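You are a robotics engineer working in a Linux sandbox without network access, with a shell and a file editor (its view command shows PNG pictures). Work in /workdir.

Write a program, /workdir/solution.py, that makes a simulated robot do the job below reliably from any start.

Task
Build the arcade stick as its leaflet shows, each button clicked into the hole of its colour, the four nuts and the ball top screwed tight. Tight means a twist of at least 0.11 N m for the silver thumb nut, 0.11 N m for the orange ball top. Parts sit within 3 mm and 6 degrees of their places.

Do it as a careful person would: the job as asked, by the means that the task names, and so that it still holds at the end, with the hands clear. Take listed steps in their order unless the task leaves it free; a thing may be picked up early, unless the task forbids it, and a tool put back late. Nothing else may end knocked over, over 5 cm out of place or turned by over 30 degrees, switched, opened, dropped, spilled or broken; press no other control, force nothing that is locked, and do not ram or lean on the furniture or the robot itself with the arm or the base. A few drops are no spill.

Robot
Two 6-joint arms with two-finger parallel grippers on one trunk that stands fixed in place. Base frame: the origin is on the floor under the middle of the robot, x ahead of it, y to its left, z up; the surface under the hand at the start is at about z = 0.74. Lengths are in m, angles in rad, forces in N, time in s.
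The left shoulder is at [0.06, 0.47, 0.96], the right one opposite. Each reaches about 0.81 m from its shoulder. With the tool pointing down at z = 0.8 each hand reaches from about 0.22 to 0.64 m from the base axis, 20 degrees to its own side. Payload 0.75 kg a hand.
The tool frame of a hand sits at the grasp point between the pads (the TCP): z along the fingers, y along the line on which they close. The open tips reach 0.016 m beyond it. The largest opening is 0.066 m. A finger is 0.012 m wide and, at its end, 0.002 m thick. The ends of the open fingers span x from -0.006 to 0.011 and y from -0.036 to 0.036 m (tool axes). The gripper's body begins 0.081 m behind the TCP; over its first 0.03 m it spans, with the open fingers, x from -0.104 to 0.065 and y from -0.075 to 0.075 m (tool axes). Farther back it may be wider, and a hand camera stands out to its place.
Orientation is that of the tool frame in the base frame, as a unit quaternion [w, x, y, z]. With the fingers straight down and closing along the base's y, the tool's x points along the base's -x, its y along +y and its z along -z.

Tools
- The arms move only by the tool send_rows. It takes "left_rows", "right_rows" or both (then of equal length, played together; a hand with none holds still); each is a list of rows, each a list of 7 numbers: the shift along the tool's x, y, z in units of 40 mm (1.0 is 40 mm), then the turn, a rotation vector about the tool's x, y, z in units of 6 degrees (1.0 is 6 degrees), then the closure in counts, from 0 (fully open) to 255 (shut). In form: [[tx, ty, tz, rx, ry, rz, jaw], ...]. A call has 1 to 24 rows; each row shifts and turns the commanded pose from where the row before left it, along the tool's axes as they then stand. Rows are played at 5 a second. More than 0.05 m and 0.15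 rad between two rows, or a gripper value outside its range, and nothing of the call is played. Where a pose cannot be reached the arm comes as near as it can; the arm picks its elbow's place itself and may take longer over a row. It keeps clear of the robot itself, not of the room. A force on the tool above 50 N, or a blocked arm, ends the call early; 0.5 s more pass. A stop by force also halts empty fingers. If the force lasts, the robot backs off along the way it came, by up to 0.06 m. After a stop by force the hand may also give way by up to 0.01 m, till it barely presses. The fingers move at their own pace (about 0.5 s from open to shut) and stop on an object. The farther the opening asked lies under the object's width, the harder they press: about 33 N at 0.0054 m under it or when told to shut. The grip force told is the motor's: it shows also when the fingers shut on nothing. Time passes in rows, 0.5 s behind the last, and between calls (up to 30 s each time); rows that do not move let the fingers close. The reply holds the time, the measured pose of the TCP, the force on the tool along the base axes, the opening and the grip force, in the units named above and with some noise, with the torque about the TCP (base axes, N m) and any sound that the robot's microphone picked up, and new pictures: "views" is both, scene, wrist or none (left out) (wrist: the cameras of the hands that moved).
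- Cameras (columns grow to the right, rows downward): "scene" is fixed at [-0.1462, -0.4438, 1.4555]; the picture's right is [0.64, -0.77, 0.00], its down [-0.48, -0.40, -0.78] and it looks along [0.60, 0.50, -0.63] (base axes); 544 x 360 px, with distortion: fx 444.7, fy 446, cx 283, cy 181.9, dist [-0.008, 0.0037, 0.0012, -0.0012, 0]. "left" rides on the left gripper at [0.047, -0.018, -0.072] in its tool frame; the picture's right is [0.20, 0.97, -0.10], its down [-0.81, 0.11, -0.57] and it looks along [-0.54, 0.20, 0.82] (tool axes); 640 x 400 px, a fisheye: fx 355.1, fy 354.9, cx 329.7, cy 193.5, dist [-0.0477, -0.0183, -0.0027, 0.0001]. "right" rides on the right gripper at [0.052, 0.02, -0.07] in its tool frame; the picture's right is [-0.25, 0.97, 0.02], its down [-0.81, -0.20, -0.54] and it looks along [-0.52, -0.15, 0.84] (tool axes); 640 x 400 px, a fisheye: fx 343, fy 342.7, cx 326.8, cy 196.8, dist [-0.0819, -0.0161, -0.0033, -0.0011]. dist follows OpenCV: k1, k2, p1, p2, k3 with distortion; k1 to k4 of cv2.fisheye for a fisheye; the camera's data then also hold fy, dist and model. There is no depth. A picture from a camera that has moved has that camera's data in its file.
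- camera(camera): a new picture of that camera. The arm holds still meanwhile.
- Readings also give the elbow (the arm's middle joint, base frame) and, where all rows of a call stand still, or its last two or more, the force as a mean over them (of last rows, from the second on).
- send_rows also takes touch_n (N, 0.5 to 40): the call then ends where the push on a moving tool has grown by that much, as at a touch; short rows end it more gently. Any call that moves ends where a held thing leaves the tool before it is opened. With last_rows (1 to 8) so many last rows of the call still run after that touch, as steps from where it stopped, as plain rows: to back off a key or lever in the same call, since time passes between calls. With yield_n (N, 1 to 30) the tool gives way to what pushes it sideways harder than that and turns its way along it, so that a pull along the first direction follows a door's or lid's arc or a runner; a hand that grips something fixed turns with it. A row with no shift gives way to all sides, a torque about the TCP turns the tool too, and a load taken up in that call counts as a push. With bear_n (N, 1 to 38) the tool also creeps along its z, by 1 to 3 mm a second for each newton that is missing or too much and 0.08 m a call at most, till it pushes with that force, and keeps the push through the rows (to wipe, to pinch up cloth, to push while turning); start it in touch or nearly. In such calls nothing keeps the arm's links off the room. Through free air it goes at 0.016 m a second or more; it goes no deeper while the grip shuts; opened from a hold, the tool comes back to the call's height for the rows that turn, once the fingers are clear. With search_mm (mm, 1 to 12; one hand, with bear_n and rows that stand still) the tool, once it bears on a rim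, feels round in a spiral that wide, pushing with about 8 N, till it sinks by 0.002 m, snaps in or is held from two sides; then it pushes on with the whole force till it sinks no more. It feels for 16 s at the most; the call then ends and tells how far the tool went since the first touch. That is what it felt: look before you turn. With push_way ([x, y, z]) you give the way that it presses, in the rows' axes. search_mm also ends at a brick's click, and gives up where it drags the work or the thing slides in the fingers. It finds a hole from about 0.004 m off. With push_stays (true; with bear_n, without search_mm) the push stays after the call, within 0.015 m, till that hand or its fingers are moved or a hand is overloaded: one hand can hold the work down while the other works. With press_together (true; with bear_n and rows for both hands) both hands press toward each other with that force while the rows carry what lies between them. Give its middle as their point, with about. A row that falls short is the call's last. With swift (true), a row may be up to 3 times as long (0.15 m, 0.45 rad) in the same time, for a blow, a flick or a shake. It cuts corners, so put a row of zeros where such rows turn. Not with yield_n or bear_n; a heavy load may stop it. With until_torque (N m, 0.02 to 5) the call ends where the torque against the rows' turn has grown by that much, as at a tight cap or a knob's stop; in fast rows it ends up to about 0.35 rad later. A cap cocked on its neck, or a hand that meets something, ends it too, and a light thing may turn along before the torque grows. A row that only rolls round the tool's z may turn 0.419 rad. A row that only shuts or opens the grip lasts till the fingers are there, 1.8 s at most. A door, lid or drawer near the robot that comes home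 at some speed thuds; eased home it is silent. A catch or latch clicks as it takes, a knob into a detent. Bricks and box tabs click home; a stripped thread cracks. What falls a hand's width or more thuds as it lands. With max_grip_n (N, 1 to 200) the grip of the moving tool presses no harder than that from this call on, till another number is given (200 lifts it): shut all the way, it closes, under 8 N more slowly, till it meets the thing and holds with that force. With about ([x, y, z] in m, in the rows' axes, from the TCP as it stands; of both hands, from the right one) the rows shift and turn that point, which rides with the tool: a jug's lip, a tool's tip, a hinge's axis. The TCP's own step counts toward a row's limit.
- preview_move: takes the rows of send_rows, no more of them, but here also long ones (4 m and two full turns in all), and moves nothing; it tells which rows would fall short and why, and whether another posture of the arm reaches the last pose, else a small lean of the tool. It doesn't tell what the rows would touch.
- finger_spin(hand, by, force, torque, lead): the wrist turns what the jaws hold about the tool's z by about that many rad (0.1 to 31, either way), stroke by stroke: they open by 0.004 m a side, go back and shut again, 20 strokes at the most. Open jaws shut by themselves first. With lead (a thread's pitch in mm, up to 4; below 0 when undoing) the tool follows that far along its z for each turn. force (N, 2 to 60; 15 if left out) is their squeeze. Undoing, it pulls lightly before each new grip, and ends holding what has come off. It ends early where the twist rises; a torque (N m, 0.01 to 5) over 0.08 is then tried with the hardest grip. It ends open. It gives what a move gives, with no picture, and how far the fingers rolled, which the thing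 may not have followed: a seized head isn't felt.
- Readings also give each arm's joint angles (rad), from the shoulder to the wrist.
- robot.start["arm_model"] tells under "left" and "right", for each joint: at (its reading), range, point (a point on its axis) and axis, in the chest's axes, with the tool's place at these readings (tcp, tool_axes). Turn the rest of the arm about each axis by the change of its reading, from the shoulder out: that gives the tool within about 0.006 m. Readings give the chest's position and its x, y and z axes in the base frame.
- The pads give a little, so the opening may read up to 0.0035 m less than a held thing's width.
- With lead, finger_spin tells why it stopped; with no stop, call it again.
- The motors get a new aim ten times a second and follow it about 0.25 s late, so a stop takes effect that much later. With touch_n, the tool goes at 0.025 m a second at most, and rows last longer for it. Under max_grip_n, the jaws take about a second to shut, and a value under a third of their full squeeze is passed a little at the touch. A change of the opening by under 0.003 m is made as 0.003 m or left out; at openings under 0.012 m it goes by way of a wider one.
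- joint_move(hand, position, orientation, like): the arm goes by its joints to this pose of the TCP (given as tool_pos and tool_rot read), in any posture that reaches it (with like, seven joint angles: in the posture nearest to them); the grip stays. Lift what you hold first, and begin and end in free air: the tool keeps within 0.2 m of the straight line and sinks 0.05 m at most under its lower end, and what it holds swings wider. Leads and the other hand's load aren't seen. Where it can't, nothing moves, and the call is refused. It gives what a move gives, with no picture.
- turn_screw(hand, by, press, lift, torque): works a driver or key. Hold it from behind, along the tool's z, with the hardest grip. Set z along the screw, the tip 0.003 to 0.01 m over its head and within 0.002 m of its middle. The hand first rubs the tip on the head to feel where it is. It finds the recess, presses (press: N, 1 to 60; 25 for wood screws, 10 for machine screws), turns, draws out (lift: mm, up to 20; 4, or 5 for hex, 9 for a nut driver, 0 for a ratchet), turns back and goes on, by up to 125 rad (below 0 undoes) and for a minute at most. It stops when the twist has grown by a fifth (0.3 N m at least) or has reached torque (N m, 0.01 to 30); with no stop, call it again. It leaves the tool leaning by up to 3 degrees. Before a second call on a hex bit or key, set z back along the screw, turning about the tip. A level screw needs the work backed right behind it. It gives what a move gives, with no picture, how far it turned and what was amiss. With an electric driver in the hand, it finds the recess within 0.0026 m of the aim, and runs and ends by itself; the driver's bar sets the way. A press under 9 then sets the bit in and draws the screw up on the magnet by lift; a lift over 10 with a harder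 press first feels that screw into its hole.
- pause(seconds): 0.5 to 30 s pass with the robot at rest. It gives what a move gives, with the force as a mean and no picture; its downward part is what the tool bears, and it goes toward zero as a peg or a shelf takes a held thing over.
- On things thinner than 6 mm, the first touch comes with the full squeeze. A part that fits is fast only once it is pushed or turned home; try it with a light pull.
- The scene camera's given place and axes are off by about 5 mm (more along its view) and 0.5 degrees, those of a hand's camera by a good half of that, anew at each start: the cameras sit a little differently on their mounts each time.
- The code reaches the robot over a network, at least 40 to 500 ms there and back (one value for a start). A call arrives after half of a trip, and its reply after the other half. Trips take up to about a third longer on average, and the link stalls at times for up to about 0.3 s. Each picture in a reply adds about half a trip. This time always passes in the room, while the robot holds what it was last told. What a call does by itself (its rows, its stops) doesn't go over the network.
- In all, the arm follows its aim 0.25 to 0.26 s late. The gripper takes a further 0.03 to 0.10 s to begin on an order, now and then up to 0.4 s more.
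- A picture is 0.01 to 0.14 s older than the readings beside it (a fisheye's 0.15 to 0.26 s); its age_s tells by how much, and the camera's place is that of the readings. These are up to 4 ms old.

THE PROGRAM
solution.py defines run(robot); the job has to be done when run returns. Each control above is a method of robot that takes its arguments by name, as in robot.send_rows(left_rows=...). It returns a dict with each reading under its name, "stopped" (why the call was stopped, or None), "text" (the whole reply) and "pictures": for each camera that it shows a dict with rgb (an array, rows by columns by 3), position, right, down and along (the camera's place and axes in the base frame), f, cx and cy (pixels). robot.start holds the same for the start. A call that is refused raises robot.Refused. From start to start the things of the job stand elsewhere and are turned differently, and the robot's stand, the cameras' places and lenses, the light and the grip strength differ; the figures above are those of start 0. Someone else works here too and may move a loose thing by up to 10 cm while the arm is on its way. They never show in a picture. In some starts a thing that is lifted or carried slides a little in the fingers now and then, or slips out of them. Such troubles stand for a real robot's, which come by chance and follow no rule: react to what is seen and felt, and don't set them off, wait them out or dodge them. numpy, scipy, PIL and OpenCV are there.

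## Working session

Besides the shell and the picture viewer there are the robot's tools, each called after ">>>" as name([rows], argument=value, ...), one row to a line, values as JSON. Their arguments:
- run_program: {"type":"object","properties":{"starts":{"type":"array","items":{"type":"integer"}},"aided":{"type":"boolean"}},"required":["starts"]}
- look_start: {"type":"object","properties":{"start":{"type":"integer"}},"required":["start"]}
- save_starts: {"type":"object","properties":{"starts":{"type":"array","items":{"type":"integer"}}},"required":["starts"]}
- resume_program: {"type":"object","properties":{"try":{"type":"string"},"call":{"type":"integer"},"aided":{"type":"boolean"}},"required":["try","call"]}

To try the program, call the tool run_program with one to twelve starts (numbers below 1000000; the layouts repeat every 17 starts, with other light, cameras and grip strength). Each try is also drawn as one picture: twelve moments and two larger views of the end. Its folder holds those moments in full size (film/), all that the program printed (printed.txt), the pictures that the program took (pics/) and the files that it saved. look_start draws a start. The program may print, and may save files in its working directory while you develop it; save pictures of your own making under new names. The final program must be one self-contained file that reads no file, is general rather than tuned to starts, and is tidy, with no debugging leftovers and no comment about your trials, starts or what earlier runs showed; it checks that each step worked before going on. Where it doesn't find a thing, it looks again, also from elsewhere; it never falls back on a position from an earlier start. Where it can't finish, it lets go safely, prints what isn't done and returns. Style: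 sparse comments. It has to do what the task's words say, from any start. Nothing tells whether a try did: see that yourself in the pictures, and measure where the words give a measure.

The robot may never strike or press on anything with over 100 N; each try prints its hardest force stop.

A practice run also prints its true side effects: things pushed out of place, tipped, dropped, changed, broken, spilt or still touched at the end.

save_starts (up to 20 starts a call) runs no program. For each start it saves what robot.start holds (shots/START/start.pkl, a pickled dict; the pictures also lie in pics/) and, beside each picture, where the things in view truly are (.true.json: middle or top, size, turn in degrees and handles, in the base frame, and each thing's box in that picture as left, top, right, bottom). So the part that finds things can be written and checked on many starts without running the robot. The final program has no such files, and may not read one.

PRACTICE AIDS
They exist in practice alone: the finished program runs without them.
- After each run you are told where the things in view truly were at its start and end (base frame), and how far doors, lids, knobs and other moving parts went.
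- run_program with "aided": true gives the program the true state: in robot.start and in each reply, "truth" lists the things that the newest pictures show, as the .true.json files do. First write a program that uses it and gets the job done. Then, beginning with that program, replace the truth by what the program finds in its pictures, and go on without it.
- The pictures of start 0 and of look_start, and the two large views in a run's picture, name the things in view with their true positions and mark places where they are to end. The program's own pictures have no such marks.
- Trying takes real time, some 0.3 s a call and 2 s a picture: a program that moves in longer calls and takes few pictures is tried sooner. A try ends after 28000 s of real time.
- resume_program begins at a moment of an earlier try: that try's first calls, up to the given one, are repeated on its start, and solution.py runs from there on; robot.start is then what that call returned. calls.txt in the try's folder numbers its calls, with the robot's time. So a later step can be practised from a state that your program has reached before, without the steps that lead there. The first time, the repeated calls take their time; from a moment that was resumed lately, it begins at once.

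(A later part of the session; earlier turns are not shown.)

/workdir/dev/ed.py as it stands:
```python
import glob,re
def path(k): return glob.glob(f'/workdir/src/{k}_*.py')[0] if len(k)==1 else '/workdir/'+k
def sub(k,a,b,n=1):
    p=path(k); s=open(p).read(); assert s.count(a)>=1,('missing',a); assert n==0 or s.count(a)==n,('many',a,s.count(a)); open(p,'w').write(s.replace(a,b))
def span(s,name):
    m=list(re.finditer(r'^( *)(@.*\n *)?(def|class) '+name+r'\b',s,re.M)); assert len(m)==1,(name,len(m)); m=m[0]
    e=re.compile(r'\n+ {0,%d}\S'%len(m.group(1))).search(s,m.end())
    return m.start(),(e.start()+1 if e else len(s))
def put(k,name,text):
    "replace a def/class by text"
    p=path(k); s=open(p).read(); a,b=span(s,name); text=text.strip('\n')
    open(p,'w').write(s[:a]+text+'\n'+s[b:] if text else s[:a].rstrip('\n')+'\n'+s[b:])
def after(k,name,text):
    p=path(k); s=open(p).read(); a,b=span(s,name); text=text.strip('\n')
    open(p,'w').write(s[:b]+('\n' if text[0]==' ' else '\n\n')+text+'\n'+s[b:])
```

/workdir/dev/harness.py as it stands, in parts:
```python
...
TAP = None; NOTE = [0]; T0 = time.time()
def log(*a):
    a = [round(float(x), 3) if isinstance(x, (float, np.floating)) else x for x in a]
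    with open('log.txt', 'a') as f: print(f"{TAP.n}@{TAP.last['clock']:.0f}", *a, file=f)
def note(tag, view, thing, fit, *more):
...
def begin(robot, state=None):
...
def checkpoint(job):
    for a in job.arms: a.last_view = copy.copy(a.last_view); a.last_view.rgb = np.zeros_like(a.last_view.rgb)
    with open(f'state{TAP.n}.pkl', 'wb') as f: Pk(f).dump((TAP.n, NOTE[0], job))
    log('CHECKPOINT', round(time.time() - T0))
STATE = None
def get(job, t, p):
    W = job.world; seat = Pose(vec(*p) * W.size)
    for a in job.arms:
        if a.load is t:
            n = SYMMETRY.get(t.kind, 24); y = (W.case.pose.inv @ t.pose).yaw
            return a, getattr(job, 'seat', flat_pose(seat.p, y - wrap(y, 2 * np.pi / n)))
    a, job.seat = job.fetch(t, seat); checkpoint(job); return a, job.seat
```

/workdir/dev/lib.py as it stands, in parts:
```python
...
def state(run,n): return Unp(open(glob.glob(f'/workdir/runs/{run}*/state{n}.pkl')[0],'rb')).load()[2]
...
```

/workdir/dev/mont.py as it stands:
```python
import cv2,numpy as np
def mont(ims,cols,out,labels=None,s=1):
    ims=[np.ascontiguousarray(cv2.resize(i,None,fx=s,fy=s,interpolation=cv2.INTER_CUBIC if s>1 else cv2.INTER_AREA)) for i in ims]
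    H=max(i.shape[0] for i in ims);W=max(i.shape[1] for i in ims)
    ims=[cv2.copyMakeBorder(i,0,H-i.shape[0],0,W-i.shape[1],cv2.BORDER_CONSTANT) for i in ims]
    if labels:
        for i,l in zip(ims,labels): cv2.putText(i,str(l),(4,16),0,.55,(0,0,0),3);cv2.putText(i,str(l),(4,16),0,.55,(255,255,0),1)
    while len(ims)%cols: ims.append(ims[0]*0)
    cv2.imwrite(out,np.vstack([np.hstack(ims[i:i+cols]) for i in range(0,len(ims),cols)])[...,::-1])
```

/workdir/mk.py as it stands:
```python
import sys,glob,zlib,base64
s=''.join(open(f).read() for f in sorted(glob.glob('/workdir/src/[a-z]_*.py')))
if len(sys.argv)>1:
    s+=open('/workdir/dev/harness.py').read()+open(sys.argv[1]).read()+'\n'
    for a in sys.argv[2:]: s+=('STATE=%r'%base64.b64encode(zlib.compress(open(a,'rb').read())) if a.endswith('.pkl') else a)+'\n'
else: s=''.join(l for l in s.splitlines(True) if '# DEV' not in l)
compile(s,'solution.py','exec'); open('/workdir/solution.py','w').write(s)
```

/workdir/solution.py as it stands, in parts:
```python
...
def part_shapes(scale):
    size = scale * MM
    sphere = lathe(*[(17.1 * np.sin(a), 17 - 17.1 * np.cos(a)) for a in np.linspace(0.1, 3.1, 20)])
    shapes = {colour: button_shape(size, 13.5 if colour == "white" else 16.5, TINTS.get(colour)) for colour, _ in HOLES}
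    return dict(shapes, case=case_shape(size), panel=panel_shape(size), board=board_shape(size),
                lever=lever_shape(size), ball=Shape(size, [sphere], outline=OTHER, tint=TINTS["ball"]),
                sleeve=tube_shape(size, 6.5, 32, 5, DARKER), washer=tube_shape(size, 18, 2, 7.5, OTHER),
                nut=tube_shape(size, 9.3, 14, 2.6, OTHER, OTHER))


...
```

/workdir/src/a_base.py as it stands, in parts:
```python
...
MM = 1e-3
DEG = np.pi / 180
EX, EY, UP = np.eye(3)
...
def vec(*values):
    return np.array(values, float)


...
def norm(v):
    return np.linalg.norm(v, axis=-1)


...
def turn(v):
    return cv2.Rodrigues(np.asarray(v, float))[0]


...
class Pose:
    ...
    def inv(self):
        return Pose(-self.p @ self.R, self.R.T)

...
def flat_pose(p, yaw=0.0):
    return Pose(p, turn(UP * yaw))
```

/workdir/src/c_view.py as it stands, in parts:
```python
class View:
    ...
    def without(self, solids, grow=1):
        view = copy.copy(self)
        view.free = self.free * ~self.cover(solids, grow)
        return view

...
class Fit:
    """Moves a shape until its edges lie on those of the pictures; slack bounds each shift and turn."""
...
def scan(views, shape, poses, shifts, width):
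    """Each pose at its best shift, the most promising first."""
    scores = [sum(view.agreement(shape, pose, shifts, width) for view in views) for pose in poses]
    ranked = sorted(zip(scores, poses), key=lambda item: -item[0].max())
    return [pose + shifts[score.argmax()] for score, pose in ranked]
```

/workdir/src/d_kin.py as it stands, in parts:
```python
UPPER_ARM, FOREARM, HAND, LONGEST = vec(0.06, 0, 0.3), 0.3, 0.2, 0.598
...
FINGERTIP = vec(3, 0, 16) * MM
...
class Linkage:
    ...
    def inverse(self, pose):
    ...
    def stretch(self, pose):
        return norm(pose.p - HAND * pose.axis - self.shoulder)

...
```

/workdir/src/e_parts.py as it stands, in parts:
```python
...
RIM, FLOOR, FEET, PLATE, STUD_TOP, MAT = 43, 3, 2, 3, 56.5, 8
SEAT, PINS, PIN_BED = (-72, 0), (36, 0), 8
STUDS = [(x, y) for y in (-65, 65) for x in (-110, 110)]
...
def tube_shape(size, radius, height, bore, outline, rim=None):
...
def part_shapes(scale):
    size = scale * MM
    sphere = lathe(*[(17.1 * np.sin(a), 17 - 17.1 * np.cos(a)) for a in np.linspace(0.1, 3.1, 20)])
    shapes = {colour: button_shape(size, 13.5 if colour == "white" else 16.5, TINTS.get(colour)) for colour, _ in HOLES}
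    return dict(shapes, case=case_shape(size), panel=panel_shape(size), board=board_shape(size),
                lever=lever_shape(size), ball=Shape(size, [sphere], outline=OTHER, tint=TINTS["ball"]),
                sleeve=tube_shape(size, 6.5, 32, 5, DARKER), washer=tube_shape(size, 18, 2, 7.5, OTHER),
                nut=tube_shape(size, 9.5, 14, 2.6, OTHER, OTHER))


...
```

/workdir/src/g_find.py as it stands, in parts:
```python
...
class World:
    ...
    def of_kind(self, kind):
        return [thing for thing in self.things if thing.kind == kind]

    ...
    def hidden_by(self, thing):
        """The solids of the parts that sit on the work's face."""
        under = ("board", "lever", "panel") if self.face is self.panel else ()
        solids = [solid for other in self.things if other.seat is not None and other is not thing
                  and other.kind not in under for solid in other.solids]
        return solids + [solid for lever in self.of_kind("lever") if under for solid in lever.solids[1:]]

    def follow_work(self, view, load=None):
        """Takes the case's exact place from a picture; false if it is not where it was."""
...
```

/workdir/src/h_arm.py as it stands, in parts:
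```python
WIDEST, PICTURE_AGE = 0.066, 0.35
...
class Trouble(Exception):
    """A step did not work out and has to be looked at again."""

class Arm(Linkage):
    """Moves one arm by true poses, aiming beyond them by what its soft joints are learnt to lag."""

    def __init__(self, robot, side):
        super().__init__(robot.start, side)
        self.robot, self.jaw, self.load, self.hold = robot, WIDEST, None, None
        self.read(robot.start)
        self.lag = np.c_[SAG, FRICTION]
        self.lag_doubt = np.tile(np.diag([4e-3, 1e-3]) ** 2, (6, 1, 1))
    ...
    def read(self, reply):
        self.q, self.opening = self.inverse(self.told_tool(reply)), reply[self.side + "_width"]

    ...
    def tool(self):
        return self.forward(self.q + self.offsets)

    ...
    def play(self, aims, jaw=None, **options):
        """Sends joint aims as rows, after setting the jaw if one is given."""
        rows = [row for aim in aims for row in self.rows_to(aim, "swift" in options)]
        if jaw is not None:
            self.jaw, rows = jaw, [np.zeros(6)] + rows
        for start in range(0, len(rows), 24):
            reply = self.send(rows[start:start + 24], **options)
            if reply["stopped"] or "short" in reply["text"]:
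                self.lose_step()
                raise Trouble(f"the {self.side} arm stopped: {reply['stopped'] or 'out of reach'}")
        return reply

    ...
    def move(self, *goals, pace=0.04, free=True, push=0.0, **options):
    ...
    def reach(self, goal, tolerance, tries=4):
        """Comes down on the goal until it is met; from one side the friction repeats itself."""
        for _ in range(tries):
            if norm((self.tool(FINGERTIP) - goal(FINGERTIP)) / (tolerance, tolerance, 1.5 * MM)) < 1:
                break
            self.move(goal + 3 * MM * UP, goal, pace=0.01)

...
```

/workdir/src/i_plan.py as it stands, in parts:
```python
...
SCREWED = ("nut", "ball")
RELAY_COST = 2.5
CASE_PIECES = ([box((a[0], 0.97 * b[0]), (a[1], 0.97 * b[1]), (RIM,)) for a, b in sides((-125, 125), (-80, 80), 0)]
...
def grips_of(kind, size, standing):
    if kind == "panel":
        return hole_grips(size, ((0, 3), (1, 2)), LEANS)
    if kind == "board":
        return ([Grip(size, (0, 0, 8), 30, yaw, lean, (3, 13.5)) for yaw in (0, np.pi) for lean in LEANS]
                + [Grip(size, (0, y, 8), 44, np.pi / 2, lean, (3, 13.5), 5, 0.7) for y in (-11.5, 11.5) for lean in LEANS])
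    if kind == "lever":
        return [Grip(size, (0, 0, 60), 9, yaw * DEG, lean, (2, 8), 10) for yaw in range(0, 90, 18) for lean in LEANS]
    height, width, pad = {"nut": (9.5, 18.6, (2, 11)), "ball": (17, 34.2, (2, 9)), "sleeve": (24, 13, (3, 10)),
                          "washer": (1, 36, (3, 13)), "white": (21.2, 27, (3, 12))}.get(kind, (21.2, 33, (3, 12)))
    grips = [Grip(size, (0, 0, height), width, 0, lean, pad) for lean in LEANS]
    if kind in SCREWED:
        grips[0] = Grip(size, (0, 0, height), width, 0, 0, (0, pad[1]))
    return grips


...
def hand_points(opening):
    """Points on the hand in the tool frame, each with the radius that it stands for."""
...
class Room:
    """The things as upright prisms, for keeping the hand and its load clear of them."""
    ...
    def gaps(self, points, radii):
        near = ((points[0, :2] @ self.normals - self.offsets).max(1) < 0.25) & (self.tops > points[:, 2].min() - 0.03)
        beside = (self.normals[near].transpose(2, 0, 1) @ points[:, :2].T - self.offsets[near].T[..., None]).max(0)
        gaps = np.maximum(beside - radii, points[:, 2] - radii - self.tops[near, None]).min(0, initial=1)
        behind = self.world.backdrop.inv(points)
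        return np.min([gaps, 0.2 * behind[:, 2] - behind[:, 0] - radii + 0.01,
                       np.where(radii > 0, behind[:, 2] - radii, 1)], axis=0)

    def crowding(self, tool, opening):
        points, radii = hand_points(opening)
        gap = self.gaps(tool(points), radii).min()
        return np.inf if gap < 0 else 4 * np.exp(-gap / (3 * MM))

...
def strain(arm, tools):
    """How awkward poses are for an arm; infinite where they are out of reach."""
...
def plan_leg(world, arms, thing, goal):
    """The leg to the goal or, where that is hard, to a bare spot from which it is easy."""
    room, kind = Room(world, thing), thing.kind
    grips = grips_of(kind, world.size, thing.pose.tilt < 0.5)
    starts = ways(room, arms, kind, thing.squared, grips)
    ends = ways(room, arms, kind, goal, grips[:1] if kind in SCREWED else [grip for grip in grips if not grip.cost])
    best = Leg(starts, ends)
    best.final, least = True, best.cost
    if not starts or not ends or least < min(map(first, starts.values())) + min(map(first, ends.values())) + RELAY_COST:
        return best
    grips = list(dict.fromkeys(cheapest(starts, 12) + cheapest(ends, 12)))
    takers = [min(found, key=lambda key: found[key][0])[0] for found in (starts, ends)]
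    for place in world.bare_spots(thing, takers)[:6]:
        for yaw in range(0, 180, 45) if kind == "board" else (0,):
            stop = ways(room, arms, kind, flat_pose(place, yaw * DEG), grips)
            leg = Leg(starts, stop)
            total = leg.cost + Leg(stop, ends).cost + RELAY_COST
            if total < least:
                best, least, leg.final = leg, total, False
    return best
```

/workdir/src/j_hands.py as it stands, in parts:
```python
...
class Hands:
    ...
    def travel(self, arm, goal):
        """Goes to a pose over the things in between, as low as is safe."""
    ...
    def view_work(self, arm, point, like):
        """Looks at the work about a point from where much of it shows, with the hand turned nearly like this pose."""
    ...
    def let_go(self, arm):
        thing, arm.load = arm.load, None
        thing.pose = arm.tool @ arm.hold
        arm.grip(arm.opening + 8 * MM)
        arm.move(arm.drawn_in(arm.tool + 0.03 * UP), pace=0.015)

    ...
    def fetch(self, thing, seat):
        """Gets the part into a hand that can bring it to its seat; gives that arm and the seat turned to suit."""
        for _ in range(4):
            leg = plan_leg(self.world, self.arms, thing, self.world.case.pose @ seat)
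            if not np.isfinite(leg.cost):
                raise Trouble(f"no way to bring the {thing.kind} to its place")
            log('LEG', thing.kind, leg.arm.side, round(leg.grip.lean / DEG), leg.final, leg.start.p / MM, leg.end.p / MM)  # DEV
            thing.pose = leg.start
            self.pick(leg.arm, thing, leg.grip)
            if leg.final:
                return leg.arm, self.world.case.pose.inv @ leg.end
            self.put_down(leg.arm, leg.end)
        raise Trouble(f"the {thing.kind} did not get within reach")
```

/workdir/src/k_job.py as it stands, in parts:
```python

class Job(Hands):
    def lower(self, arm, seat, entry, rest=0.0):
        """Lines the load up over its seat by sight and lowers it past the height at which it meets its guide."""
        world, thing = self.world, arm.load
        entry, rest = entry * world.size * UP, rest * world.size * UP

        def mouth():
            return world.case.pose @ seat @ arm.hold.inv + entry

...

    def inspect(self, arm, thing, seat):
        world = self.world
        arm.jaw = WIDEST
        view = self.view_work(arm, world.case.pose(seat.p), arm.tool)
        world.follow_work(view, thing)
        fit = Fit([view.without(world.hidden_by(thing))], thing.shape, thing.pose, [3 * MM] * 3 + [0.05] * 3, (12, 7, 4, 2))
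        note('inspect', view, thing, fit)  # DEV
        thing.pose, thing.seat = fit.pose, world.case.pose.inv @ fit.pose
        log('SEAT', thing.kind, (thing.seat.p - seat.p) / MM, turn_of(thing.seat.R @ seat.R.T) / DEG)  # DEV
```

>>> resume_program(try="025_start114", call=164, aided=true)

```text
start 114: the program ran to its end; ended at 404 s after 30 calls; force stops 0; side effects: as nut2 is still touched; picture: runs/026_start114/film.png
truly, at the start (base frame, m): encoder board middle [0.546, -0.156, 0.751], turned 141.0 degrees; lever unit middle [0.618, 0.128, 0.778], turned 22.0 degrees; control panel middle [0.475, 0.399, 0.753], turned -1.0 degrees; shaft sleeve middle [0.326, 0.293, 0.753], turned -112.0 degrees; dust washer middle [0.342, 0.127, 0.747], turned 68.0 degrees; silver thumb nut middle [0.305, 0.205, 0.745], turned 75.0 degrees; silver thumb nut middle [0.306, 0.287, 0.745], turned 176.0 degrees; silver thumb nut middle [0.389, 0.292, 0.745], turned 10.0 degrees; silver thumb nut middle [0.372, 0.191, 0.745], turned 100.0 degrees; red arcade button middle [0.35, 0.018, 0.752], turned 96.0 degrees; red arcade button middle [0.287, -0.045, 0.752], turned -160.0 degrees; yellow arcade button middle [0.381, -0.058, 0.752], turned -25.0 degrees; yellow arcade button middle [0.409, -0.007, 0.752], turned 107.0 degrees; green arcade button middle [0.454, -0.084, 0.752], turned -5.0 degrees; green arcade button middle [0.296, 0.043, 0.752], turned 129.0 degrees; blue arcade button middle [0.364, -0.194, 0.752], turned -173.0 degrees
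truly, at the end (base frame, m): encoder board middle [0.485, 0.107, 0.753], turned -94.0 degrees; lever unit middle [0.492, 0.211, 0.783], turned 86.0 degrees; control panel middle [0.488, 0.142, 0.783], turned -94.0 degrees; shaft sleeve middle [0.326, 0.293, 0.753], turned -112.0 degrees; dust washer middle [0.342, 0.127, 0.747], turned 68.0 degrees; silver thumb nut middle [0.305, 0.205, 0.745], turned 75.0 degrees; silver thumb nut middle [0.306, 0.287, 0.745], turned 176.0 degrees; silver thumb nut middle [0.432, 0.252, 0.791], turned 36.0 degrees; silver thumb nut middle [0.372, 0.191, 0.745], turned 100.0 degrees; red arcade button middle [0.35, 0.018, 0.752], turned 96.0 degrees; red arcade button middle [0.287, -0.045, 0.752], turned -160.0 degrees; yellow arcade button middle [0.381, -0.058, 0.752], turned -25.0 degrees; yellow arcade button middle [0.409, -0.007, 0.752], turned 107.0 degrees; green arcade button middle [0.454, -0.084, 0.752], turned -5.0 degrees; green arcade button middle [0.296, 0.043, 0.752], turned 129.0 degrees; blue arcade button middle [0.364, -0.194, 0.752], turned -173.0 degrees
```

```bash
cd /workdir && cat runs/026_start114/log.txt
```

```text
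165@319 back [ 0.01  0.44 -0.12] [ -0.  -8. -13.   5.   3. -22.] 29.6 0.0 [0.04, 0.04, -0.12]
166@326 turn [-1.12 -0.22 -0.67] [ -7.  -9. -14.   5.   4.  -7.] 18.2 8.4 [-0.15, -0.13, 0.07]
167@326 [([0.488, 0.142, 0.783], -94.0, 0, 0.781), ([0.431, 0.252, 0.795], 38.0, 0, 0.788)]
168@330 back [0.73 1.12 0.2 ] [ -2.  -8. -13.   4.   3. -11.] 30.3 0.0 [-0.07, -0.02, -0.03]
169@338 turn [-0.94 -0.06 -0.38] [-8. -8. -9.  3.  6. -7.] 18.2 8.7 [0.14, 0.09, 0.05]
170@338 [([0.488, 0.142, 0.783], -94.0, 0, 0.781), ([0.432, 0.252, 0.794], 70.0, 0, 0.787)]
171@343 back [-0.25  0.87 -0.89] [ -2. -11. -11.   3.   0. -14.] 30.3 0.1 [0.01, 0.1, -0.07]
172@349 turn [-0.73  0.21 -1.05] [ -9. -38.  -2.  -1.   4.  -2.] 17.7 4.8 [0.02, 0.08, 0.15]
173@349 [([0.488, 0.142, 0.783], -94.0, 0, 0.781), ([0.432, 0.252, 0.793], 103.0, 0, 0.787)]
174@354 back [-0.47  0.23  0.8 ] [ -1. -20. -14.   3.   3. -14.] 29.8 0.1 [0.05, -0.02, -0.13]
175@360 turn [-0.27 -0.16  0.2 ] [ -5. -10. -11.   5.  -1.  -9.] 17.3 5.8 [0.13, 0.11, 0.06]
176@360 [([0.488, 0.142, 0.783], -94.0, 0, 0.781), ([0.432, 0.252, 0.793], 140.0, 0, 0.786)]
177@365 back [-1.19  0.79 -1.96] [ -0. -11.  -5.   1.   6.  -9.] 30.3 0.0 [-0.07, -0.09, -0.07]
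178@372 turn [-1.53  0.05 -1.91] [  0. -41. -16.   5.   7. -11.] 18.0 7.4 [-0.08, 0.11, 0.09]
179@372 [([0.488, 0.142, 0.783], -93.0, 0, 0.781), ([0.431, 0.252, 0.792], 176.0, 0, 0.785)]
180@377 back [1.63 0.19 2.44] [ -1. -32. -13.   1.   5. -10.] 30.1 0.0 [-0.01, 0.09, -0.05]
181@384 turn [1.35 0.09 1.4 ] [-7. -5. -3.  1. 11.  1.] 18.4 8.7 [0.02, 0.07, 0.04]
182@384 [([0.488, 0.142, 0.783], -94.0, 0, 0.781), ([0.432, 0.252, 0.791], -151.0, 0, 0.784)]
183@389 back [-1.65 -0.18 -1.31] [ -9. -10. -11.   4.   8. -15.] 30.3 0.1 [-0.03, 0.05, -0.05]
184@394       >> send_rows stopped in row 12 (left hand): the torque grew by the amount asked; the commanded pose is now the measured one
184@394 the left arm stopped: stopped in row 12 (left hand): the torque grew by the amount asked; the commanded pose is now the measured one [-0.5   0.5   1.76 -0.09  0.88  0.82] [0.06, -0.03, -0.13]
185@394 [([0.488, 0.142, 0.783], -94.0, 0, 0.781), ([0.431, 0.252, 0.791], 44.0, 0, 0.784)]
185@394 CHECKPOINT 144
186@396 [-498.78  497.63 1758.72  -87.09  879.54  817.37] 30.2 [0.19, 0.13, 0.23]
187@397 [-497.03  497.73 1758.72  -91.11  879.56  841.14] 29.7 [0.04, -0.2, 0.21]
188@398 [-497.03  497.73 1758.72  -91.11  879.56  852.14] 30.1 [-0.09, 0.09, 0.36]
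189@399 [-497.75  497.73 1758.62  -89.1   879.6   870.41] 30.1 [-0.08, -0.02, 0.32]
190@400 [-497.75  497.73 1758.62  -89.1   879.6   900.41] 30.3 [0.1, -0.18, 0.21]
191@401 [-497.78  497.23 1759.55  -89.13  878.17  908.43] 30.3 [-0.18, 0.07, 0.34]
192@402 [-498.49  497.23 1759.46  -87.11  878.22  923.69] 29.9 [-0.1, 0.09, 0.35]
193@404 [-497.66  497.45 1759.14  -89.11  878.37  959.52] 30.1 [0.23, -0.05, 0.29]
194@404 [([0.488, 0.142, 0.783], -94.0, 0, 0.781), ([0.432, 0.252, 0.791], 36.0, 0, 0.784)]
```

```bash
cd /workdir && python3 - <<'E'
s=open('dev/x5.py').read(); i=s.index('def run')
open('dev/harness.py','a').write(s[:i])
E
cat > dev/x5.py <<'E'
def run(robot):
    job=begin(robot,STATE); W=job.world; arm=job.arms[0]; t=arm.load
    def st(s,d,jaw):
        r=arm.play([arm.aim+np.r_[0,0,0,0,0,d]]*6,jaw=jaw); log(s,round(arm.q[5]*1e3),((arm.aim-arm.q)*1e3).round(),r['left_finger_force'],r['left_moment'],[x[1] for x in tr('nut panel')])
    st('open',0,.03); st('back',-.6,.03); st('free',.1,.03); st('free',.1,.03)
    for i in range(5): st('t',.03,0)
    for i in range(12): st('t',.12,0)
    st('open',0,.03); st('free',.1,.03)
E
python3 mk.py dev/x5.py runs/026_start114/state185.pkl
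```

```text
(no output)
```

>>> resume_program(try="026_start114", call=185, aided=true)

```text
start 114: the program ran to its end; ended at 454 s after 46 calls; force stops 0; side effects: the hand isn't clear of as panel; picture: runs/027_start114/film.png
truly, at the start (base frame, m): encoder board middle [0.546, -0.156, 0.751], turned 141.0 degrees; lever unit middle [0.618, 0.128, 0.778], turned 22.0 degrees; control panel middle [0.475, 0.399, 0.753], turned -1.0 degrees; shaft sleeve middle [0.326, 0.293, 0.753], turned -112.0 degrees; dust washer middle [0.342, 0.127, 0.747], turned 68.0 degrees; silver thumb nut middle [0.305, 0.205, 0.745], turned 75.0 degrees; silver thumb nut middle [0.306, 0.287, 0.745], turned 176.0 degrees; silver thumb nut middle [0.389, 0.292, 0.745], turned 10.0 degrees; silver thumb nut middle [0.372, 0.191, 0.745], turned 100.0 degrees; red arcade button middle [0.35, 0.018, 0.752], turned 96.0 degrees; red arcade button middle [0.287, -0.045, 0.752], turned -160.0 degrees; yellow arcade button middle [0.381, -0.058, 0.752], turned -25.0 degrees; yellow arcade button middle [0.409, -0.007, 0.752], turned 107.0 degrees; green arcade button middle [0.454, -0.084, 0.752], turned -5.0 degrees; green arcade button middle [0.296, 0.043, 0.752], turned 129.0 degrees; blue arcade button middle [0.364, -0.194, 0.752], turned -173.0 degrees
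truly, at the end (base frame, m): encoder board middle [0.484, 0.107, 0.753], turned -93.0 degrees; lever unit middle [0.491, 0.212, 0.783], turned 87.0 degrees; control panel middle [0.487, 0.142, 0.783], turned -93.0 degrees; shaft sleeve middle [0.326, 0.293, 0.753], turned -112.0 degrees; dust washer middle [0.342, 0.127, 0.747], turned 68.0 degrees; silver thumb nut middle [0.305, 0.205, 0.745], turned 75.0 degrees; silver thumb nut middle [0.306, 0.287, 0.745], turned 176.0 degrees; silver thumb nut middle [0.43, 0.252, 0.791], turned 10.0 degrees; silver thumb nut middle [0.372, 0.191, 0.745], turned 100.0 degrees; red arcade button middle [0.35, 0.018, 0.752], turned 96.0 degrees; red arcade button middle [0.287, -0.045, 0.752], turned -160.0 degrees; yellow arcade button middle [0.381, -0.058, 0.752], turned -25.0 degrees; yellow arcade button middle [0.409, -0.007, 0.752], turned 107.0 degrees; green arcade button middle [0.454, -0.084, 0.752], turned -5.0 degrees; green arcade button middle [0.296, 0.043, 0.752], turned 129.0 degrees; blue arcade button middle [0.364, -0.194, 0.752], turned -173.0 degrees
```

```bash
cd /workdir && cat runs/027_start114/log.txt
```

```text
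187@397 open 814 [ -6. -22.  -8.   5.  13.  -3.] 0.1 [0.1, 0.05, -0.12] [-94.0, 44.0]
189@400 back 214 [ -5. -23.  -6.   5.  -1.  -4.] 0.1 [0.1, 0.04, -0.12] [-94.0, 44.0]
191@402 free 301 [ -6. -21.  -8.   7.   7.   9.] 0.0 [0.05, 0.01, 0.03] [-94.0, 44.0]
193@405 free 406 [ -6. -21.  -9.   7.   7.   4.] 0.0 [0.04, -0.01, 0.04] [-94.0, 44.0]
195@408 t 420 [ -6. -22.  -8.   5.   7.  21.] 30.0 [-0.14, 0.19, 0.2] [-94.0, 44.0]
197@410 t 460 [ -6. -22.  -8.   7.   7.  10.] 29.7 [0.13, 0.07, 0.13] [-94.0, 42.0]
199@413 t 482 [ -6. -22.  -8.   5.   7.  19.] 29.7 [-0.14, 0.16, 0.22] [-94.0, 40.0]
201@415 t 512 [ -6. -22.  -8.   5.   7.  19.] 30.6 [-0.07, 0.16, 0.23] [-94.0, 39.0]
203@418 t 545 [ -5. -22.  -8.   3.   7.  15.] 30.7 [-0.07, 0.11, 0.22] [-94.0, 37.0]
205@420 t 665 [ -6. -22.  -9.   5.   6.  16.] 29.9 [-0.11, -0.02, 0.17] [-94.0, 37.0]
207@423 t 796 [ -8. -21.  -8.   5.   4.   5.] 29.7 [0.07, 0.05, 0.22] [-94.0, 35.0]
209@425 t 908 [ -7. -21.  -9.   5.   6.  13.] 29.9 [-0.18, 0.16, 0.18] [-94.0, 30.0]
211@428 t 1024 [ -7. -21.  -9.   3.   6.  16.] 30.2 [-0.11, 0.1, 0.35] [-94.0, 25.0]
213@430 t 1143 [ -8. -21.  -9.   7.   7.  17.] 30.6 [-0.09, -0.05, 0.33] [-94.0, 20.0]
215@433 t 1260 [ -8. -21.  -9.   5.   7.  21.] 30.0 [-0.16, -0.03, 0.35] [-94.0, 15.0]
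217@435 t 1382 [-10. -21.  -9.   7.   7.  18.] 29.8 [-0.07, 0.13, 0.39] [-94.0, 13.0]
219@438 t 1510 [-12. -22.  -8.   5.   6.  10.] 30.9 [0.09, 0.14, 0.3] [-94.0, 12.0]
221@440 t 1621 [-12. -21.  -9.   0.   9.  20.] 30.1 [-0.01, -0.13, 0.31] [-94.0, 11.0]
223@443 t 1753 [-15. -22.  -8.   3.  12.   8.] 30.6 [0.04, -0.08, 0.23] [-94.0, 10.0]
225@446 t 1863 [-16. -22.  -7.   0.  13.  18.] 30.0 [-0.15, -0.25, 0.27] [-93.0, 10.0]
227@448 t 1995 [-17. -22.  -7.   3.  15.   5.] 30.2 [0.1, -0.14, 0.2] [-93.0, 10.0]
229@451 open 1999 [ -9. -21.  -7.   3.   3.   1.] 0.0 [0.08, 0.07, 0.06] [-93.0, 10.0]
231@453 free 2099 [ -9. -22.  -7.   7.   8.   2.] 0.0 [0.04, -0.1, 0.06] [-93.0, 10.0]
```

```bash
cd /workdir
cat > /tmp/e.py <<'E'
import sys; sys.path.insert(0,'/workdir/dev')
from ed import *
sub('i','"nut": (9.5, 18.6, (2, 11))','"nut": (10, 19, (3, 11.5))')
after('i','plan_leg','''
def plan_strokes(world, arms, thing):
    """The arm and grip that turn a part farthest at a stroke, and the part's headings at both ends of it."""
    room, place, options = Room(world, thing), world.case.pose(thing.seat.p), []
    yaws = -STROKE_STEP * np.arange(round(2 * np.pi / STROKE_STEP))
    turns = np.array([turn(UP * yaw) for yaw in yaws])
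    for arm, grip in itertools.product(arms, grips_of(thing.kind, world.size, True)):
        tools = Pose(place + turns @ grip.tool.p, turns @ grip.tool.R)
        joints = arm.inverse(tools)
        good = np.isfinite(strain(arm, tools)) & (arm.stretch(tools) < LONGEST - 8 * MM)
        good[good] = [room.crowding(Pose(p, R), grip.opening, 0.01) < 1 for p, R in zip(tools.p[good], tools.R[good])]
        linked = good & np.roll(good, -1) & (abs(np.roll(joints, -1, 0) - joints).max(1) < 3 * STROKE_STEP)
        for run, in ndimage.find_objects(ndimage.label(np.tile(linked, 2))[0]):
            sweep = (run.stop - run.start) * STROKE_STEP
            options.append((1 / sweep + 0.6 * grip.lean ** 2, (arm, grip, -run.start * STROKE_STEP, sweep)))
    if not options:
        raise Trouble(f"no hand can turn the {thing.kind}")
    return min(options, key=first)[1]
''')
sub('i','RELAY_COST = 2.5','RELAY_COST, STROKE_STEP = 2.5, 6 * DEG')
put('i','crowding','''
    def crowding(self, tool, opening, above=-1.0):
        """A cost for how close things come to those parts of the hand that are so far above the fingertips."""
        points, radii = hand_points(opening)
        points = tool(points)
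        gap = self.gaps(points, radii)[points[:, 2] > tool(FINGERTIP)[2] + above].min()
        return np.inf if gap < 0 else 4 * np.exp(-gap / (3 * MM))
''')
sub('h','''class Arm(Linkage):''','''class Tight(Trouble):
    """A turn has met the twist at which it was told to end."""


class Arm(Linkage):''')
sub('h','''                raise Trouble(f"the {self.side} arm stopped: {reply['stopped'] or 'out of reach'}")''','''                reason = reply["stopped"] or "out of reach"
                raise (Tight if "torque grew" in reason else Trouble)(f"the {self.side} arm: {reason}")''')
after('k','lower','''
    def screw(self, thing):
        """Runs a part down its thread with a light grip that slips when it seats, then tightens it."""
        world, (pitch, turns) = self.world, THREADS[thing.kind]
        arm, grip, yaw, sweep = plan_strokes(world, self.arms, thing)
        log('STROKES', arm.side, grip.lean / DEG, sweep)  # DEV
        turned, stops = 0.0, 0

        def along(*angles):
            rise = pitch * np.maximum(turns - (turned + vec(*angles)) / (2 * np.pi), 0)
            return [flat_pose(world.case.pose(thing.seat.p) + z * UP, yaw - a) @ grip.tool for a, z in zip(angles, rise)]

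        def stroke(start, end, step, jaw, **options):
            angles = np.linspace(start, end, int(abs(end - start) / step) + 2)[1:]
            r = arm.move(*along(*angles), pace=1, swift=True, jaw=jaw, free=jaw > grip.width, **options)
            log('  stroke', turned, along(end)[0].inv(arm.tool.p) / MM, ((arm.aim - arm.q) * 1e3).round(), arm.opening / MM, r[arm.side + '_finger_force'], r[arm.side + '_moment'])  # DEV

        arm.jaw = grip.opening
        self.travel(arm, along(0)[0] + 0.025 * UP)
        arm.move(along(0)[0] + 8 * MM * UP, pace=0.01)
        arm.reach(along(0)[0], 1.5 * MM)
        while stops < 2 and turned < 2 * np.pi * (turns + 5):
            reached = sweep
            try:
                if turned + sweep / 2 < 2 * np.pi * turns:
                    stroke(0, sweep, 0.2 if grip.lean else 0.4, grip.width - 2.5 * MM)
                else:
                    stroke(0, sweep, 0.1, 0, until_torque=TIGHT)
                stops = 0
            except Tight:
                reached = (yaw + 0.2 - (arm.tool @ grip.tool.inv).yaw) % (2 * np.pi) - 0.2
                stops = stops + 1 if reached < 0.4 else 1
                log('  tight', reached, TAP.last[arm.side + '_moment'])  # DEV
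            turned += reached
            log(tr('nut panel ball'))  # DEV
            stroke(reached, 0, 0.3 if grip.lean else 0.4, grip.opening)
        arm.move(along(0)[0] + 0.035 * UP, pace=0.015)
        if stops < 2:
            raise Trouble(f"the {thing.kind} did not get tight")
''')
sub('k','class Job(Hands):','''THREADS = {"nut": (0.8 * MM, 5), "ball": (1.0 * MM, 4)}
TIGHT = 0.16


class Job(Hands):''')
sub('dev/harness.py',"    r=TAP.camera(camera='scene');","    if 'truth' not in TAP.last: return ''\n    r=TAP.camera(camera='scene');")
E
python3 /tmp/e.py; cat > dev/x5.py <<'E'
def run(robot):
    job=begin(robot,STATE); W=job.world; arm=job.arms[0]; t=arm.load
    try:
        if t: job.let_go(arm); t.seat=job.seat; job.inspect(arm,t,job.seat)
        t=W.of_kind('nut')[1]; arm,seat=get(job,t,(*STUDS[3],RIM+PLATE)); job.lower(arm,seat,10.5,4.5); job.let_go(arm); job.inspect(arm,t,seat); t.seat=seat; checkpoint(job)
        job.screw(t); job.inspect(arm,t,seat); t.seat=seat; checkpoint(job)
    except Trouble as e: log('TROUBLE',e)
E
python3 mk.py dev/x5.py runs/026_start114/state185.pkl
cat > /tmp/t.py <<'E'
import sys; sys.path.insert(0,'/workdir/dev')
from lib import *
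job=state('026_start114',185); W=job.world
for k,p in [('nut',(*s,46)) for s in STUDS]+[('ball',(*SEAT,76))]:
    t=W.of_kind(k)[0]; t.seat=Pose(vec(*p)*W.size); t0=time.time(); a,g,y,s=plan_strokes(W,job.arms,t); print(k,norm((W.case.pose(t.seat.p)-a.shoulder)[:2]),a.side,g.lean/DEG,s,time.time()-t0)
E
python3 /tmp/t.py
```

```text
nut 0.42874924271741083 left 0.0 5.6548667764616285 0.06741452217102051
nut 0.5572408174387524 left 0.0 5.759586531581288 0.12975692749023438
nut 0.5437347546826108 left 0.0 5.6548667764616285 0.04396963119506836
nut 0.6498760532038459 left 32.0 1.6755160819145565 0.030235767364501953
ball 0.5012274243399395 left 0.0 5.6548667764616285 0.044883012771606445
```

>>> resume_program(try="026_start114", call=185, aided=true)

```text
start 114: the program ran to its end; ended at 402 s after 6 calls; force stops 0; side effects: none; picture: runs/028_start114/film.png
truly, at the start (base frame, m): encoder board middle [0.546, -0.156, 0.751], turned 141.0 degrees; lever unit middle [0.618, 0.128, 0.778], turned 22.0 degrees; control panel middle [0.475, 0.399, 0.753], turned -1.0 degrees; shaft sleeve middle [0.326, 0.293, 0.753], turned -112.0 degrees; dust washer middle [0.342, 0.127, 0.747], turned 68.0 degrees; silver thumb nut middle [0.305, 0.205, 0.745], turned 75.0 degrees; silver thumb nut middle [0.306, 0.287, 0.745], turned 176.0 degrees; silver thumb nut middle [0.389, 0.292, 0.745], turned 10.0 degrees; silver thumb nut middle [0.372, 0.191, 0.745], turned 100.0 degrees; red arcade button middle [0.35, 0.018, 0.752], turned 96.0 degrees; red arcade button middle [0.287, -0.045, 0.752], turned -160.0 degrees; yellow arcade button middle [0.381, -0.058, 0.752], turned -25.0 degrees; yellow arcade button middle [0.409, -0.007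, 0.752], turned 107.0 degrees; green arcade button middle [0.454, -0.084, 0.752], turned -5.0 degrees; green arcade button middle [0.296, 0.043, 0.752], turned 129.0 degrees; blue arcade button middle [0.364, -0.194, 0.752], turned -173.0 degrees
truly, at the end (base frame, m): encoder board middle [0.485, 0.107, 0.753], turned -94.0 degrees; lever unit middle [0.492, 0.211, 0.783], turned 86.0 degrees; control panel middle [0.488, 0.142, 0.783], turned -94.0 degrees; shaft sleeve middle [0.326, 0.293, 0.753], turned -112.0 degrees; dust washer middle [0.342, 0.127, 0.747], turned 68.0 degrees; silver thumb nut middle [0.305, 0.205, 0.745], turned 75.0 degrees; silver thumb nut middle [0.306, 0.287, 0.745], turned 176.0 degrees; silver thumb nut middle [0.431, 0.252, 0.791], turned 44.0 degrees; silver thumb nut middle [0.372, 0.191, 0.745], turned 100.0 degrees; red arcade button middle [0.35, 0.018, 0.752], turned 96.0 degrees; red arcade button middle [0.287, -0.045, 0.752], turned -160.0 degrees; yellow arcade button middle [0.381, -0.058, 0.752], turned -25.0 degrees; yellow arcade button middle [0.409, -0.007, 0.752], turned 107.0 degrees; green arcade button middle [0.454, -0.084, 0.752], turned -5.0 degrees; green arcade button middle [0.296, 0.043, 0.752], turned 129.0 degrees; blue arcade button middle [0.364, -0.194, 0.752], turned -173.0 degrees
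```

```bash
cd /workdir && cat runs/028_start114/log.txt | cut -c1-170 | sed 's/(\[0.43[0-9], 0.25[0-9], 0.791\][^)]*)//' | awk 'NR<50 || NR%1==0' | head -120
```

```text
191@401    #31 work panel 0.80/0.90 [-0.12  0.43  0.03] [-0.  0.  0.]
191@401    #32 inspect nut 0.82/1.00 [ 0.81 -2.22 -6.13] [-2.2  0.1  0.7]
191@401 SEAT nut [ 2.4   0.96 -6.13] [ 0.07 -2.2   0.72]
191@401 TROUBLE no way to bring the nut to its place
```

```bash
cd /workdir && cat > /tmp/e.py <<'E'
import sys; sys.path.insert(0,'/workdir/dev')
from ed import *
sub('e',"tube_shape(size, 9.5,","tube_shape(size, 9.3,")
sub('i',"grips[:1] if kind in SCREWED else [grip","[grip")
put('k','inspect','''
    def inspect(self, arm, thing, seat):
        world = self.world
        arm.jaw = WIDEST
        view = self.view_work(arm, world.case.pose(seat.p), arm.tool)
        world.follow_work(view, thing)
        view = view.without(world.hidden_by(thing))
        thing.pose = world.case.pose @ seat
        pose = scan([view], thing.shape, [thing.pose], np.arange(0, 12)[:, None] * MM * UP, MM)[0]
        fit = Fit([view], thing.shape, pose, [0.2 * MM, 0.2 * MM, 3 * MM] + [0.005] * 3, (5, 3, 2))
        note('inspect', view, thing, fit)  # DEV
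        thing.pose, thing.seat = fit.pose, seat
''')
E
python3 /tmp/e.py; python3 mk.py dev/x5.py runs/026_start114/state185.pkl
```

```text
(no output)
```

>>> resume_program(try="026_start114", call=185, aided=true)

```text
start 114: the program ran to its end; ended at 533 s after 72 calls; force stops 0; side effects: as nut3 is still touched; picture: runs/029_start114/film.png
truly, at the start (base frame, m): encoder board middle [0.546, -0.156, 0.751], turned 141.0 degrees; lever unit middle [0.618, 0.128, 0.778], turned 22.0 degrees; control panel middle [0.475, 0.399, 0.753], turned -1.0 degrees; shaft sleeve middle [0.326, 0.293, 0.753], turned -112.0 degrees; dust washer middle [0.342, 0.127, 0.747], turned 68.0 degrees; silver thumb nut middle [0.305, 0.205, 0.745], turned 75.0 degrees; silver thumb nut middle [0.306, 0.287, 0.745], turned 176.0 degrees; silver thumb nut middle [0.389, 0.292, 0.745], turned 10.0 degrees; silver thumb nut middle [0.372, 0.191, 0.745], turned 100.0 degrees; red arcade button middle [0.35, 0.018, 0.752], turned 96.0 degrees; red arcade button middle [0.287, -0.045, 0.752], turned -160.0 degrees; yellow arcade button middle [0.381, -0.058, 0.752], turned -25.0 degrees; yellow arcade button middle [0.409, -0.007, 0.752], turned 107.0 degrees; green arcade button middle [0.454, -0.084, 0.752], turned -5.0 degrees; green arcade button middle [0.296, 0.043, 0.752], turned 129.0 degrees; blue arcade button middle [0.364, -0.194, 0.752], turned -173.0 degrees
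truly, at the end (base frame, m): encoder board middle [0.474, 0.109, 0.753], turned -97.0 degrees; lever unit middle [0.487, 0.213, 0.783], turned 83.0 degrees; control panel middle [0.479, 0.144, 0.783], turned -97.0 degrees; shaft sleeve middle [0.326, 0.293, 0.753], turned -112.0 degrees; dust washer middle [0.342, 0.127, 0.747], turned 68.0 degrees; silver thumb nut middle [0.305, 0.205, 0.745], turned 75.0 degrees; silver thumb nut middle [0.306, 0.287, 0.745], turned 176.0 degrees; silver thumb nut middle [0.429, 0.257, 0.791], turned 41.0 degrees; silver thumb nut middle [0.529, 0.032, 0.793], turned 139.0 degrees; red arcade button middle [0.35, 0.018, 0.752], turned 96.0 degrees; red arcade button middle [0.287, -0.045, 0.752], turned -160.0 degrees; yellow arcade button middle [0.381, -0.058, 0.752], turned -25.0 degrees; yellow arcade button middle [0.409, -0.007, 0.752], turned 107.0 degrees; green arcade button middle [0.454, -0.084, 0.752], turned -5.0 degrees; green arcade button middle [0.296, 0.043, 0.752], turned 129.0 degrees; blue arcade button middle [0.364, -0.194, 0.752], turned -173.0 degrees
```

```bash
cd /workdir && cat runs/029_start114/log.txt | sed 's/(\[0.43[0-9], 0.25[0-9], 0.791\][^)]*)//' | cut -c1-170 > /tmp/l; head -32 /tmp/l; echo ...; tail -32 /tmp/l; wc -l /tmp/l
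```

```text
191@401    #31 work panel 0.81/0.90 [-0.21  0.51  0.05] [-0.1  0.   0.1]
191@401    #32 inspect nut 0.79/1.00 [ 0.12 -0.2  -1.04] [-0.1 -0.  -0. ]
191@401 LEG nut left 24 True [369.21 191.56 737.12] [540.22  32.67 784.65]
194@408    #33 refind nut 0.56/1.00 [ 0.   -0.3  -0.08] [ 0.2 -0.  -1.4] 0.556
200@417 gripped nut 16.7 18.328 [0.33 0.48 1.82]
202@419    #34 hold nut 0.61/0.69 [ 0.19  1.04 -0.13] [-0.1  0.   0. ] 0.614 0.625
202@419 CHECKPOINT 22
204@423    #35 hold nut 0.61/0.72 [ 0.36  0.05 -0.12] [-0.   0.  -0.7] 0.608 0.369
204@423    #36 work panel 0.88/0.49 [-0.9  -0.59 -0.09] [-0.1  0.2  0. ]
207@430   at [-0.39  0.26  2.65]
208@431   at [-0.93  0.23 -1.56]
209@437   at [ 0.91 -0.38 -2.04]
210@438   at [ 1.19  0.04 -5.36]
214@444    #37 work panel 0.90/0.42 [-0.03  0.37  0.1 ] [ 0.1 -0.  -0. ]
214@444    #38 inspect nut 0.53/1.00 [-0.18  0.3   4.15] [-0.1 -0.2 -0. ]
214@444 CHECKPOINT 53
214@444 STROKES left 32.0 1.676
221@457   stroke 0.0 [ 0.04 -0.54 -0.81] [  7. -16. -16. -12.  -3.  10.] 17.3 7.1 [0.09, -0.12, 0.09]
222@457 [([0.488, 0.142, 0.783], -94.0, 0, 0.781), , ([0.543, 0.033, 0.795], -70.0, 0, 0.788)]
223@460   stroke 1.676 [-2.13 -0.81 -3.04] [ -5. -13. -18.   2.   0.  -7.] 32.3 0.0 [-0.02, -0.06, -0.1]
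224@464   stroke 1.676 [-3.85 -0.33 -2.46] [  8. -15.   0.  -8. -14.  16.] 17.2 6.9 [0.03, -0.03, 0.11]
225@464 [([0.488, 0.142, 0.783], -94.0, 0, 0.781), , ([0.543, 0.033, 0.795], -158.0, 0, 0.788)]
226@467   stroke 3.351 [ 0.02 -1.01 -0.61] [ -7. -13. -15.  16.   2. -14.] 32.1 0.2 [-0.08, 0.02, -0.09]
227@470   stroke 3.351 [-1.16 -1.47 -0.15] [  8. -13.  -9.  -1.  -7.  -1.] 17.3 8.8 [-0.05, -0.11, 0.0]
228@470 [([0.487, 0.142, 0.783], -94.0, 0, 0.781), , ([0.543, 0.032, 0.795], 110.0, 0, 0.788)]
229@473   stroke 5.027 [-0.04  0.01 -0.79] [ -5. -12. -18.   5.   1.  -3.] 32.1 0.1 [-0.01, 0.03, -0.1]
230@476   stroke 5.027 [-1.57 -1.06  0.39] [ 11. -13. -10. -11.  -3.  14.] 17.7 8.4 [-0.05, -0.05, 0.11]
231@476 [([0.487, 0.142, 0.783], -94.0, 0, 0.781), , ([0.543, 0.032, 0.795], 16.0, 0, 0.788)]
232@480   stroke 6.702 [-0.24 -0.12  0.2 ] [ -6. -15. -11.  12.  -3.  -9.] 32.6 0.0 [-0.09, 0.02, -0.04]
233@483   stroke 6.702 [-2.39 -2.99  1.6 ] [ 13. -15.  -6.  -6.  -7.   6.] 18.0 11.3 [0.04, -0.15, 0.1]
234@483 [([0.486, 0.142, 0.783], -94.0, 0, 0.781), , ([0.541, 0.032, 0.794], -81.0, 0, 0.788)]
235@486   stroke 8.378 [ 0.95 -0.59 -0.09] [ -3. -17.  -9.   8.  -5.  -8.] 32.0 0.0 [0.03, -0.06, -0.11]
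...
227@470   stroke 3.351 [-1.16 -1.47 -0.15] [  8. -13.  -9.  -1.  -7.  -1.] 17.3 8.8 [-0.05, -0.11, 0.0]
228@470 [([0.487, 0.142, 0.783], -94.0, 0, 0.781), , ([0.543, 0.032, 0.795], 110.0, 0, 0.788)]
229@473   stroke 5.027 [-0.04  0.01 -0.79] [ -5. -12. -18.   5.   1.  -3.] 32.1 0.1 [-0.01, 0.03, -0.1]
230@476   stroke 5.027 [-1.57 -1.06  0.39] [ 11. -13. -10. -11.  -3.  14.] 17.7 8.4 [-0.05, -0.05, 0.11]
231@476 [([0.487, 0.142, 0.783], -94.0, 0, 0.781), , ([0.543, 0.032, 0.795], 16.0, 0, 0.788)]
232@480   stroke 6.702 [-0.24 -0.12  0.2 ] [ -6. -15. -11.  12.  -3.  -9.] 32.6 0.0 [-0.09, 0.02, -0.04]
233@483   stroke 6.702 [-2.39 -2.99  1.6 ] [ 13. -15.  -6.  -6.  -7.   6.] 18.0 11.3 [0.04, -0.15, 0.1]
234@483 [([0.486, 0.142, 0.783], -94.0, 0, 0.781), , ([0.541, 0.032, 0.794], -81.0, 0, 0.788)]
235@486   stroke 8.378 [ 0.95 -0.59 -0.09] [ -3. -17.  -9.   8.  -5.  -8.] 32.0 0.0 [0.03, -0.06, -0.11]
236@489   stroke 8.378 [-2.76 -3.47  2.03] [ 17. -13. -13.  -6.  -1.   7.] 17.9 8.4 [0.04, -0.19, 0.12]
237@489 [([0.486, 0.142, 0.783], -94.0, 0, 0.781), , ([0.54, 0.031, 0.794], -167.0, 0, 0.787)]
238@492   stroke 10.053 [-0.48 -0.09 -0.26] [ -3. -14. -15.   3.  -0.  -6.] 32.8 0.0 [0.01, -0.03, -0.12]
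239@495   stroke 10.053 [-4.5  -5.31  2.89] [ 19. -16.  -8.  -4.  -7.  16.] 18.0 11.7 [0.03, -0.14, 0.1]
240@495 [([0.485, 0.141, 0.783], -95.0, 0, 0.781), , ([0.538, 0.031, 0.794], 127.0, 0, 0.787)]
241@498   stroke 11.729 [-0.17  0.49  0.55] [ -6. -10. -22.  10.   7.  -9.] 32.0 0.1 [-0.06, 0.06, -0.08]
242@501   stroke 11.729 [-5.1  -7.03  4.  ] [ 21. -15. -11.  -6.  -5.  13.] 17.5 9.6 [-0.02, 0.0, 0.14]
243@501 [([0.484, 0.142, 0.783], -95.0, 0, 0.781), , ([0.537, 0.031, 0.794], 59.0, 0, 0.787)]
244@504   stroke 13.404 [0.91 0.18 0.66] [ -6. -18.  -8.  14.  -6. -12.] 32.5 0.0 [-0.08, 0.01, -0.12]
245@507   stroke 13.404 [-6.12 -9.43  4.96] [ 25. -14. -14.   1.  -7.   8.] 17.9 11.6 [-0.11, -0.1, 0.16]
246@507 [([0.482, 0.143, 0.783], -96.0, 0, 0.781), ([0.43, 0.255, 0.791], 42.0, 0, 0.784), ([0.534, 0.032, 0.794], -8.0, 0, 0.787)]
247@510   stroke 15.08 [-1.07 -0.29  0.26] [ -5. -18.  -9.   6.  -1.  -4.] 32.8 0.1 [-0.07, 0.04, -0.1]
248@513   stroke 15.08 [-8.02 -9.54  4.41] [ 26. -16.  -9.  -3.  -7.  14.] 17.2 7.8 [-0.03, -0.05, 0.18]
249@513 [([0.482, 0.143, 0.783], -96.0, 0, 0.781), ([0.43, 0.255, 0.791], 42.0, 0, 0.784), ([0.534, 0.032, 0.794], -65.0, 0, 0.787)]
250@516   stroke 16.755 [ 0.83  0.09 -0.4 ] [ -6. -11. -23.  10.   8.  -8.] 32.1 0.1 [-0.1, 0.03, -0.04]
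251@520   stroke 16.755 [ -8.55 -11.68   6.16] [ 29. -16. -10.  -3. -10.  18.] 17.0 7.4 [-0.04, -0.04, 0.17]
252@520 [([0.481, 0.143, 0.783], -96.0, 0, 0.781), ([0.43, 0.256, 0.791], 42.0, 0, 0.784), ([0.532, 0.031, 0.794], -124.0, 0, 0.787)]
253@523   stroke 18.431 [-0.87 -0.58  0.68] [ -5. -28.  11.  11. -16. -15.] 32.0 0.0 [-0.01, 0.02, -0.05]
254@526   stroke 18.431 [ -7.95 -17.15   9.52] [ 37. -17. -18.  -1. -10.  12.] 16.5 4.2 [-0.14, 0.01, 0.27]
255@526 [([0.478, 0.144, 0.783], -97.0, 0, 0.781), ([0.429, 0.258, 0.791], 41.0, 0, 0.784), ([0.526, 0.031, 0.793], -169.0, 0, 0.787)]
256@529   stroke 20.106 [ 0.23  0.46 -1.27] [ -5. -14. -13.  11.  -2. -13.] 32.5 0.0 [-0.06, 0.02, -0.08]
257@533       >> send_rows stopped in row 11 (left hand): the held thing left the tool; the commanded pose is now the measured one
257@533 TROUBLE the left arm: stopped in row 11 (left hand): the held thing left the tool; the commanded pose is now the measured one
55 /tmp/l
```

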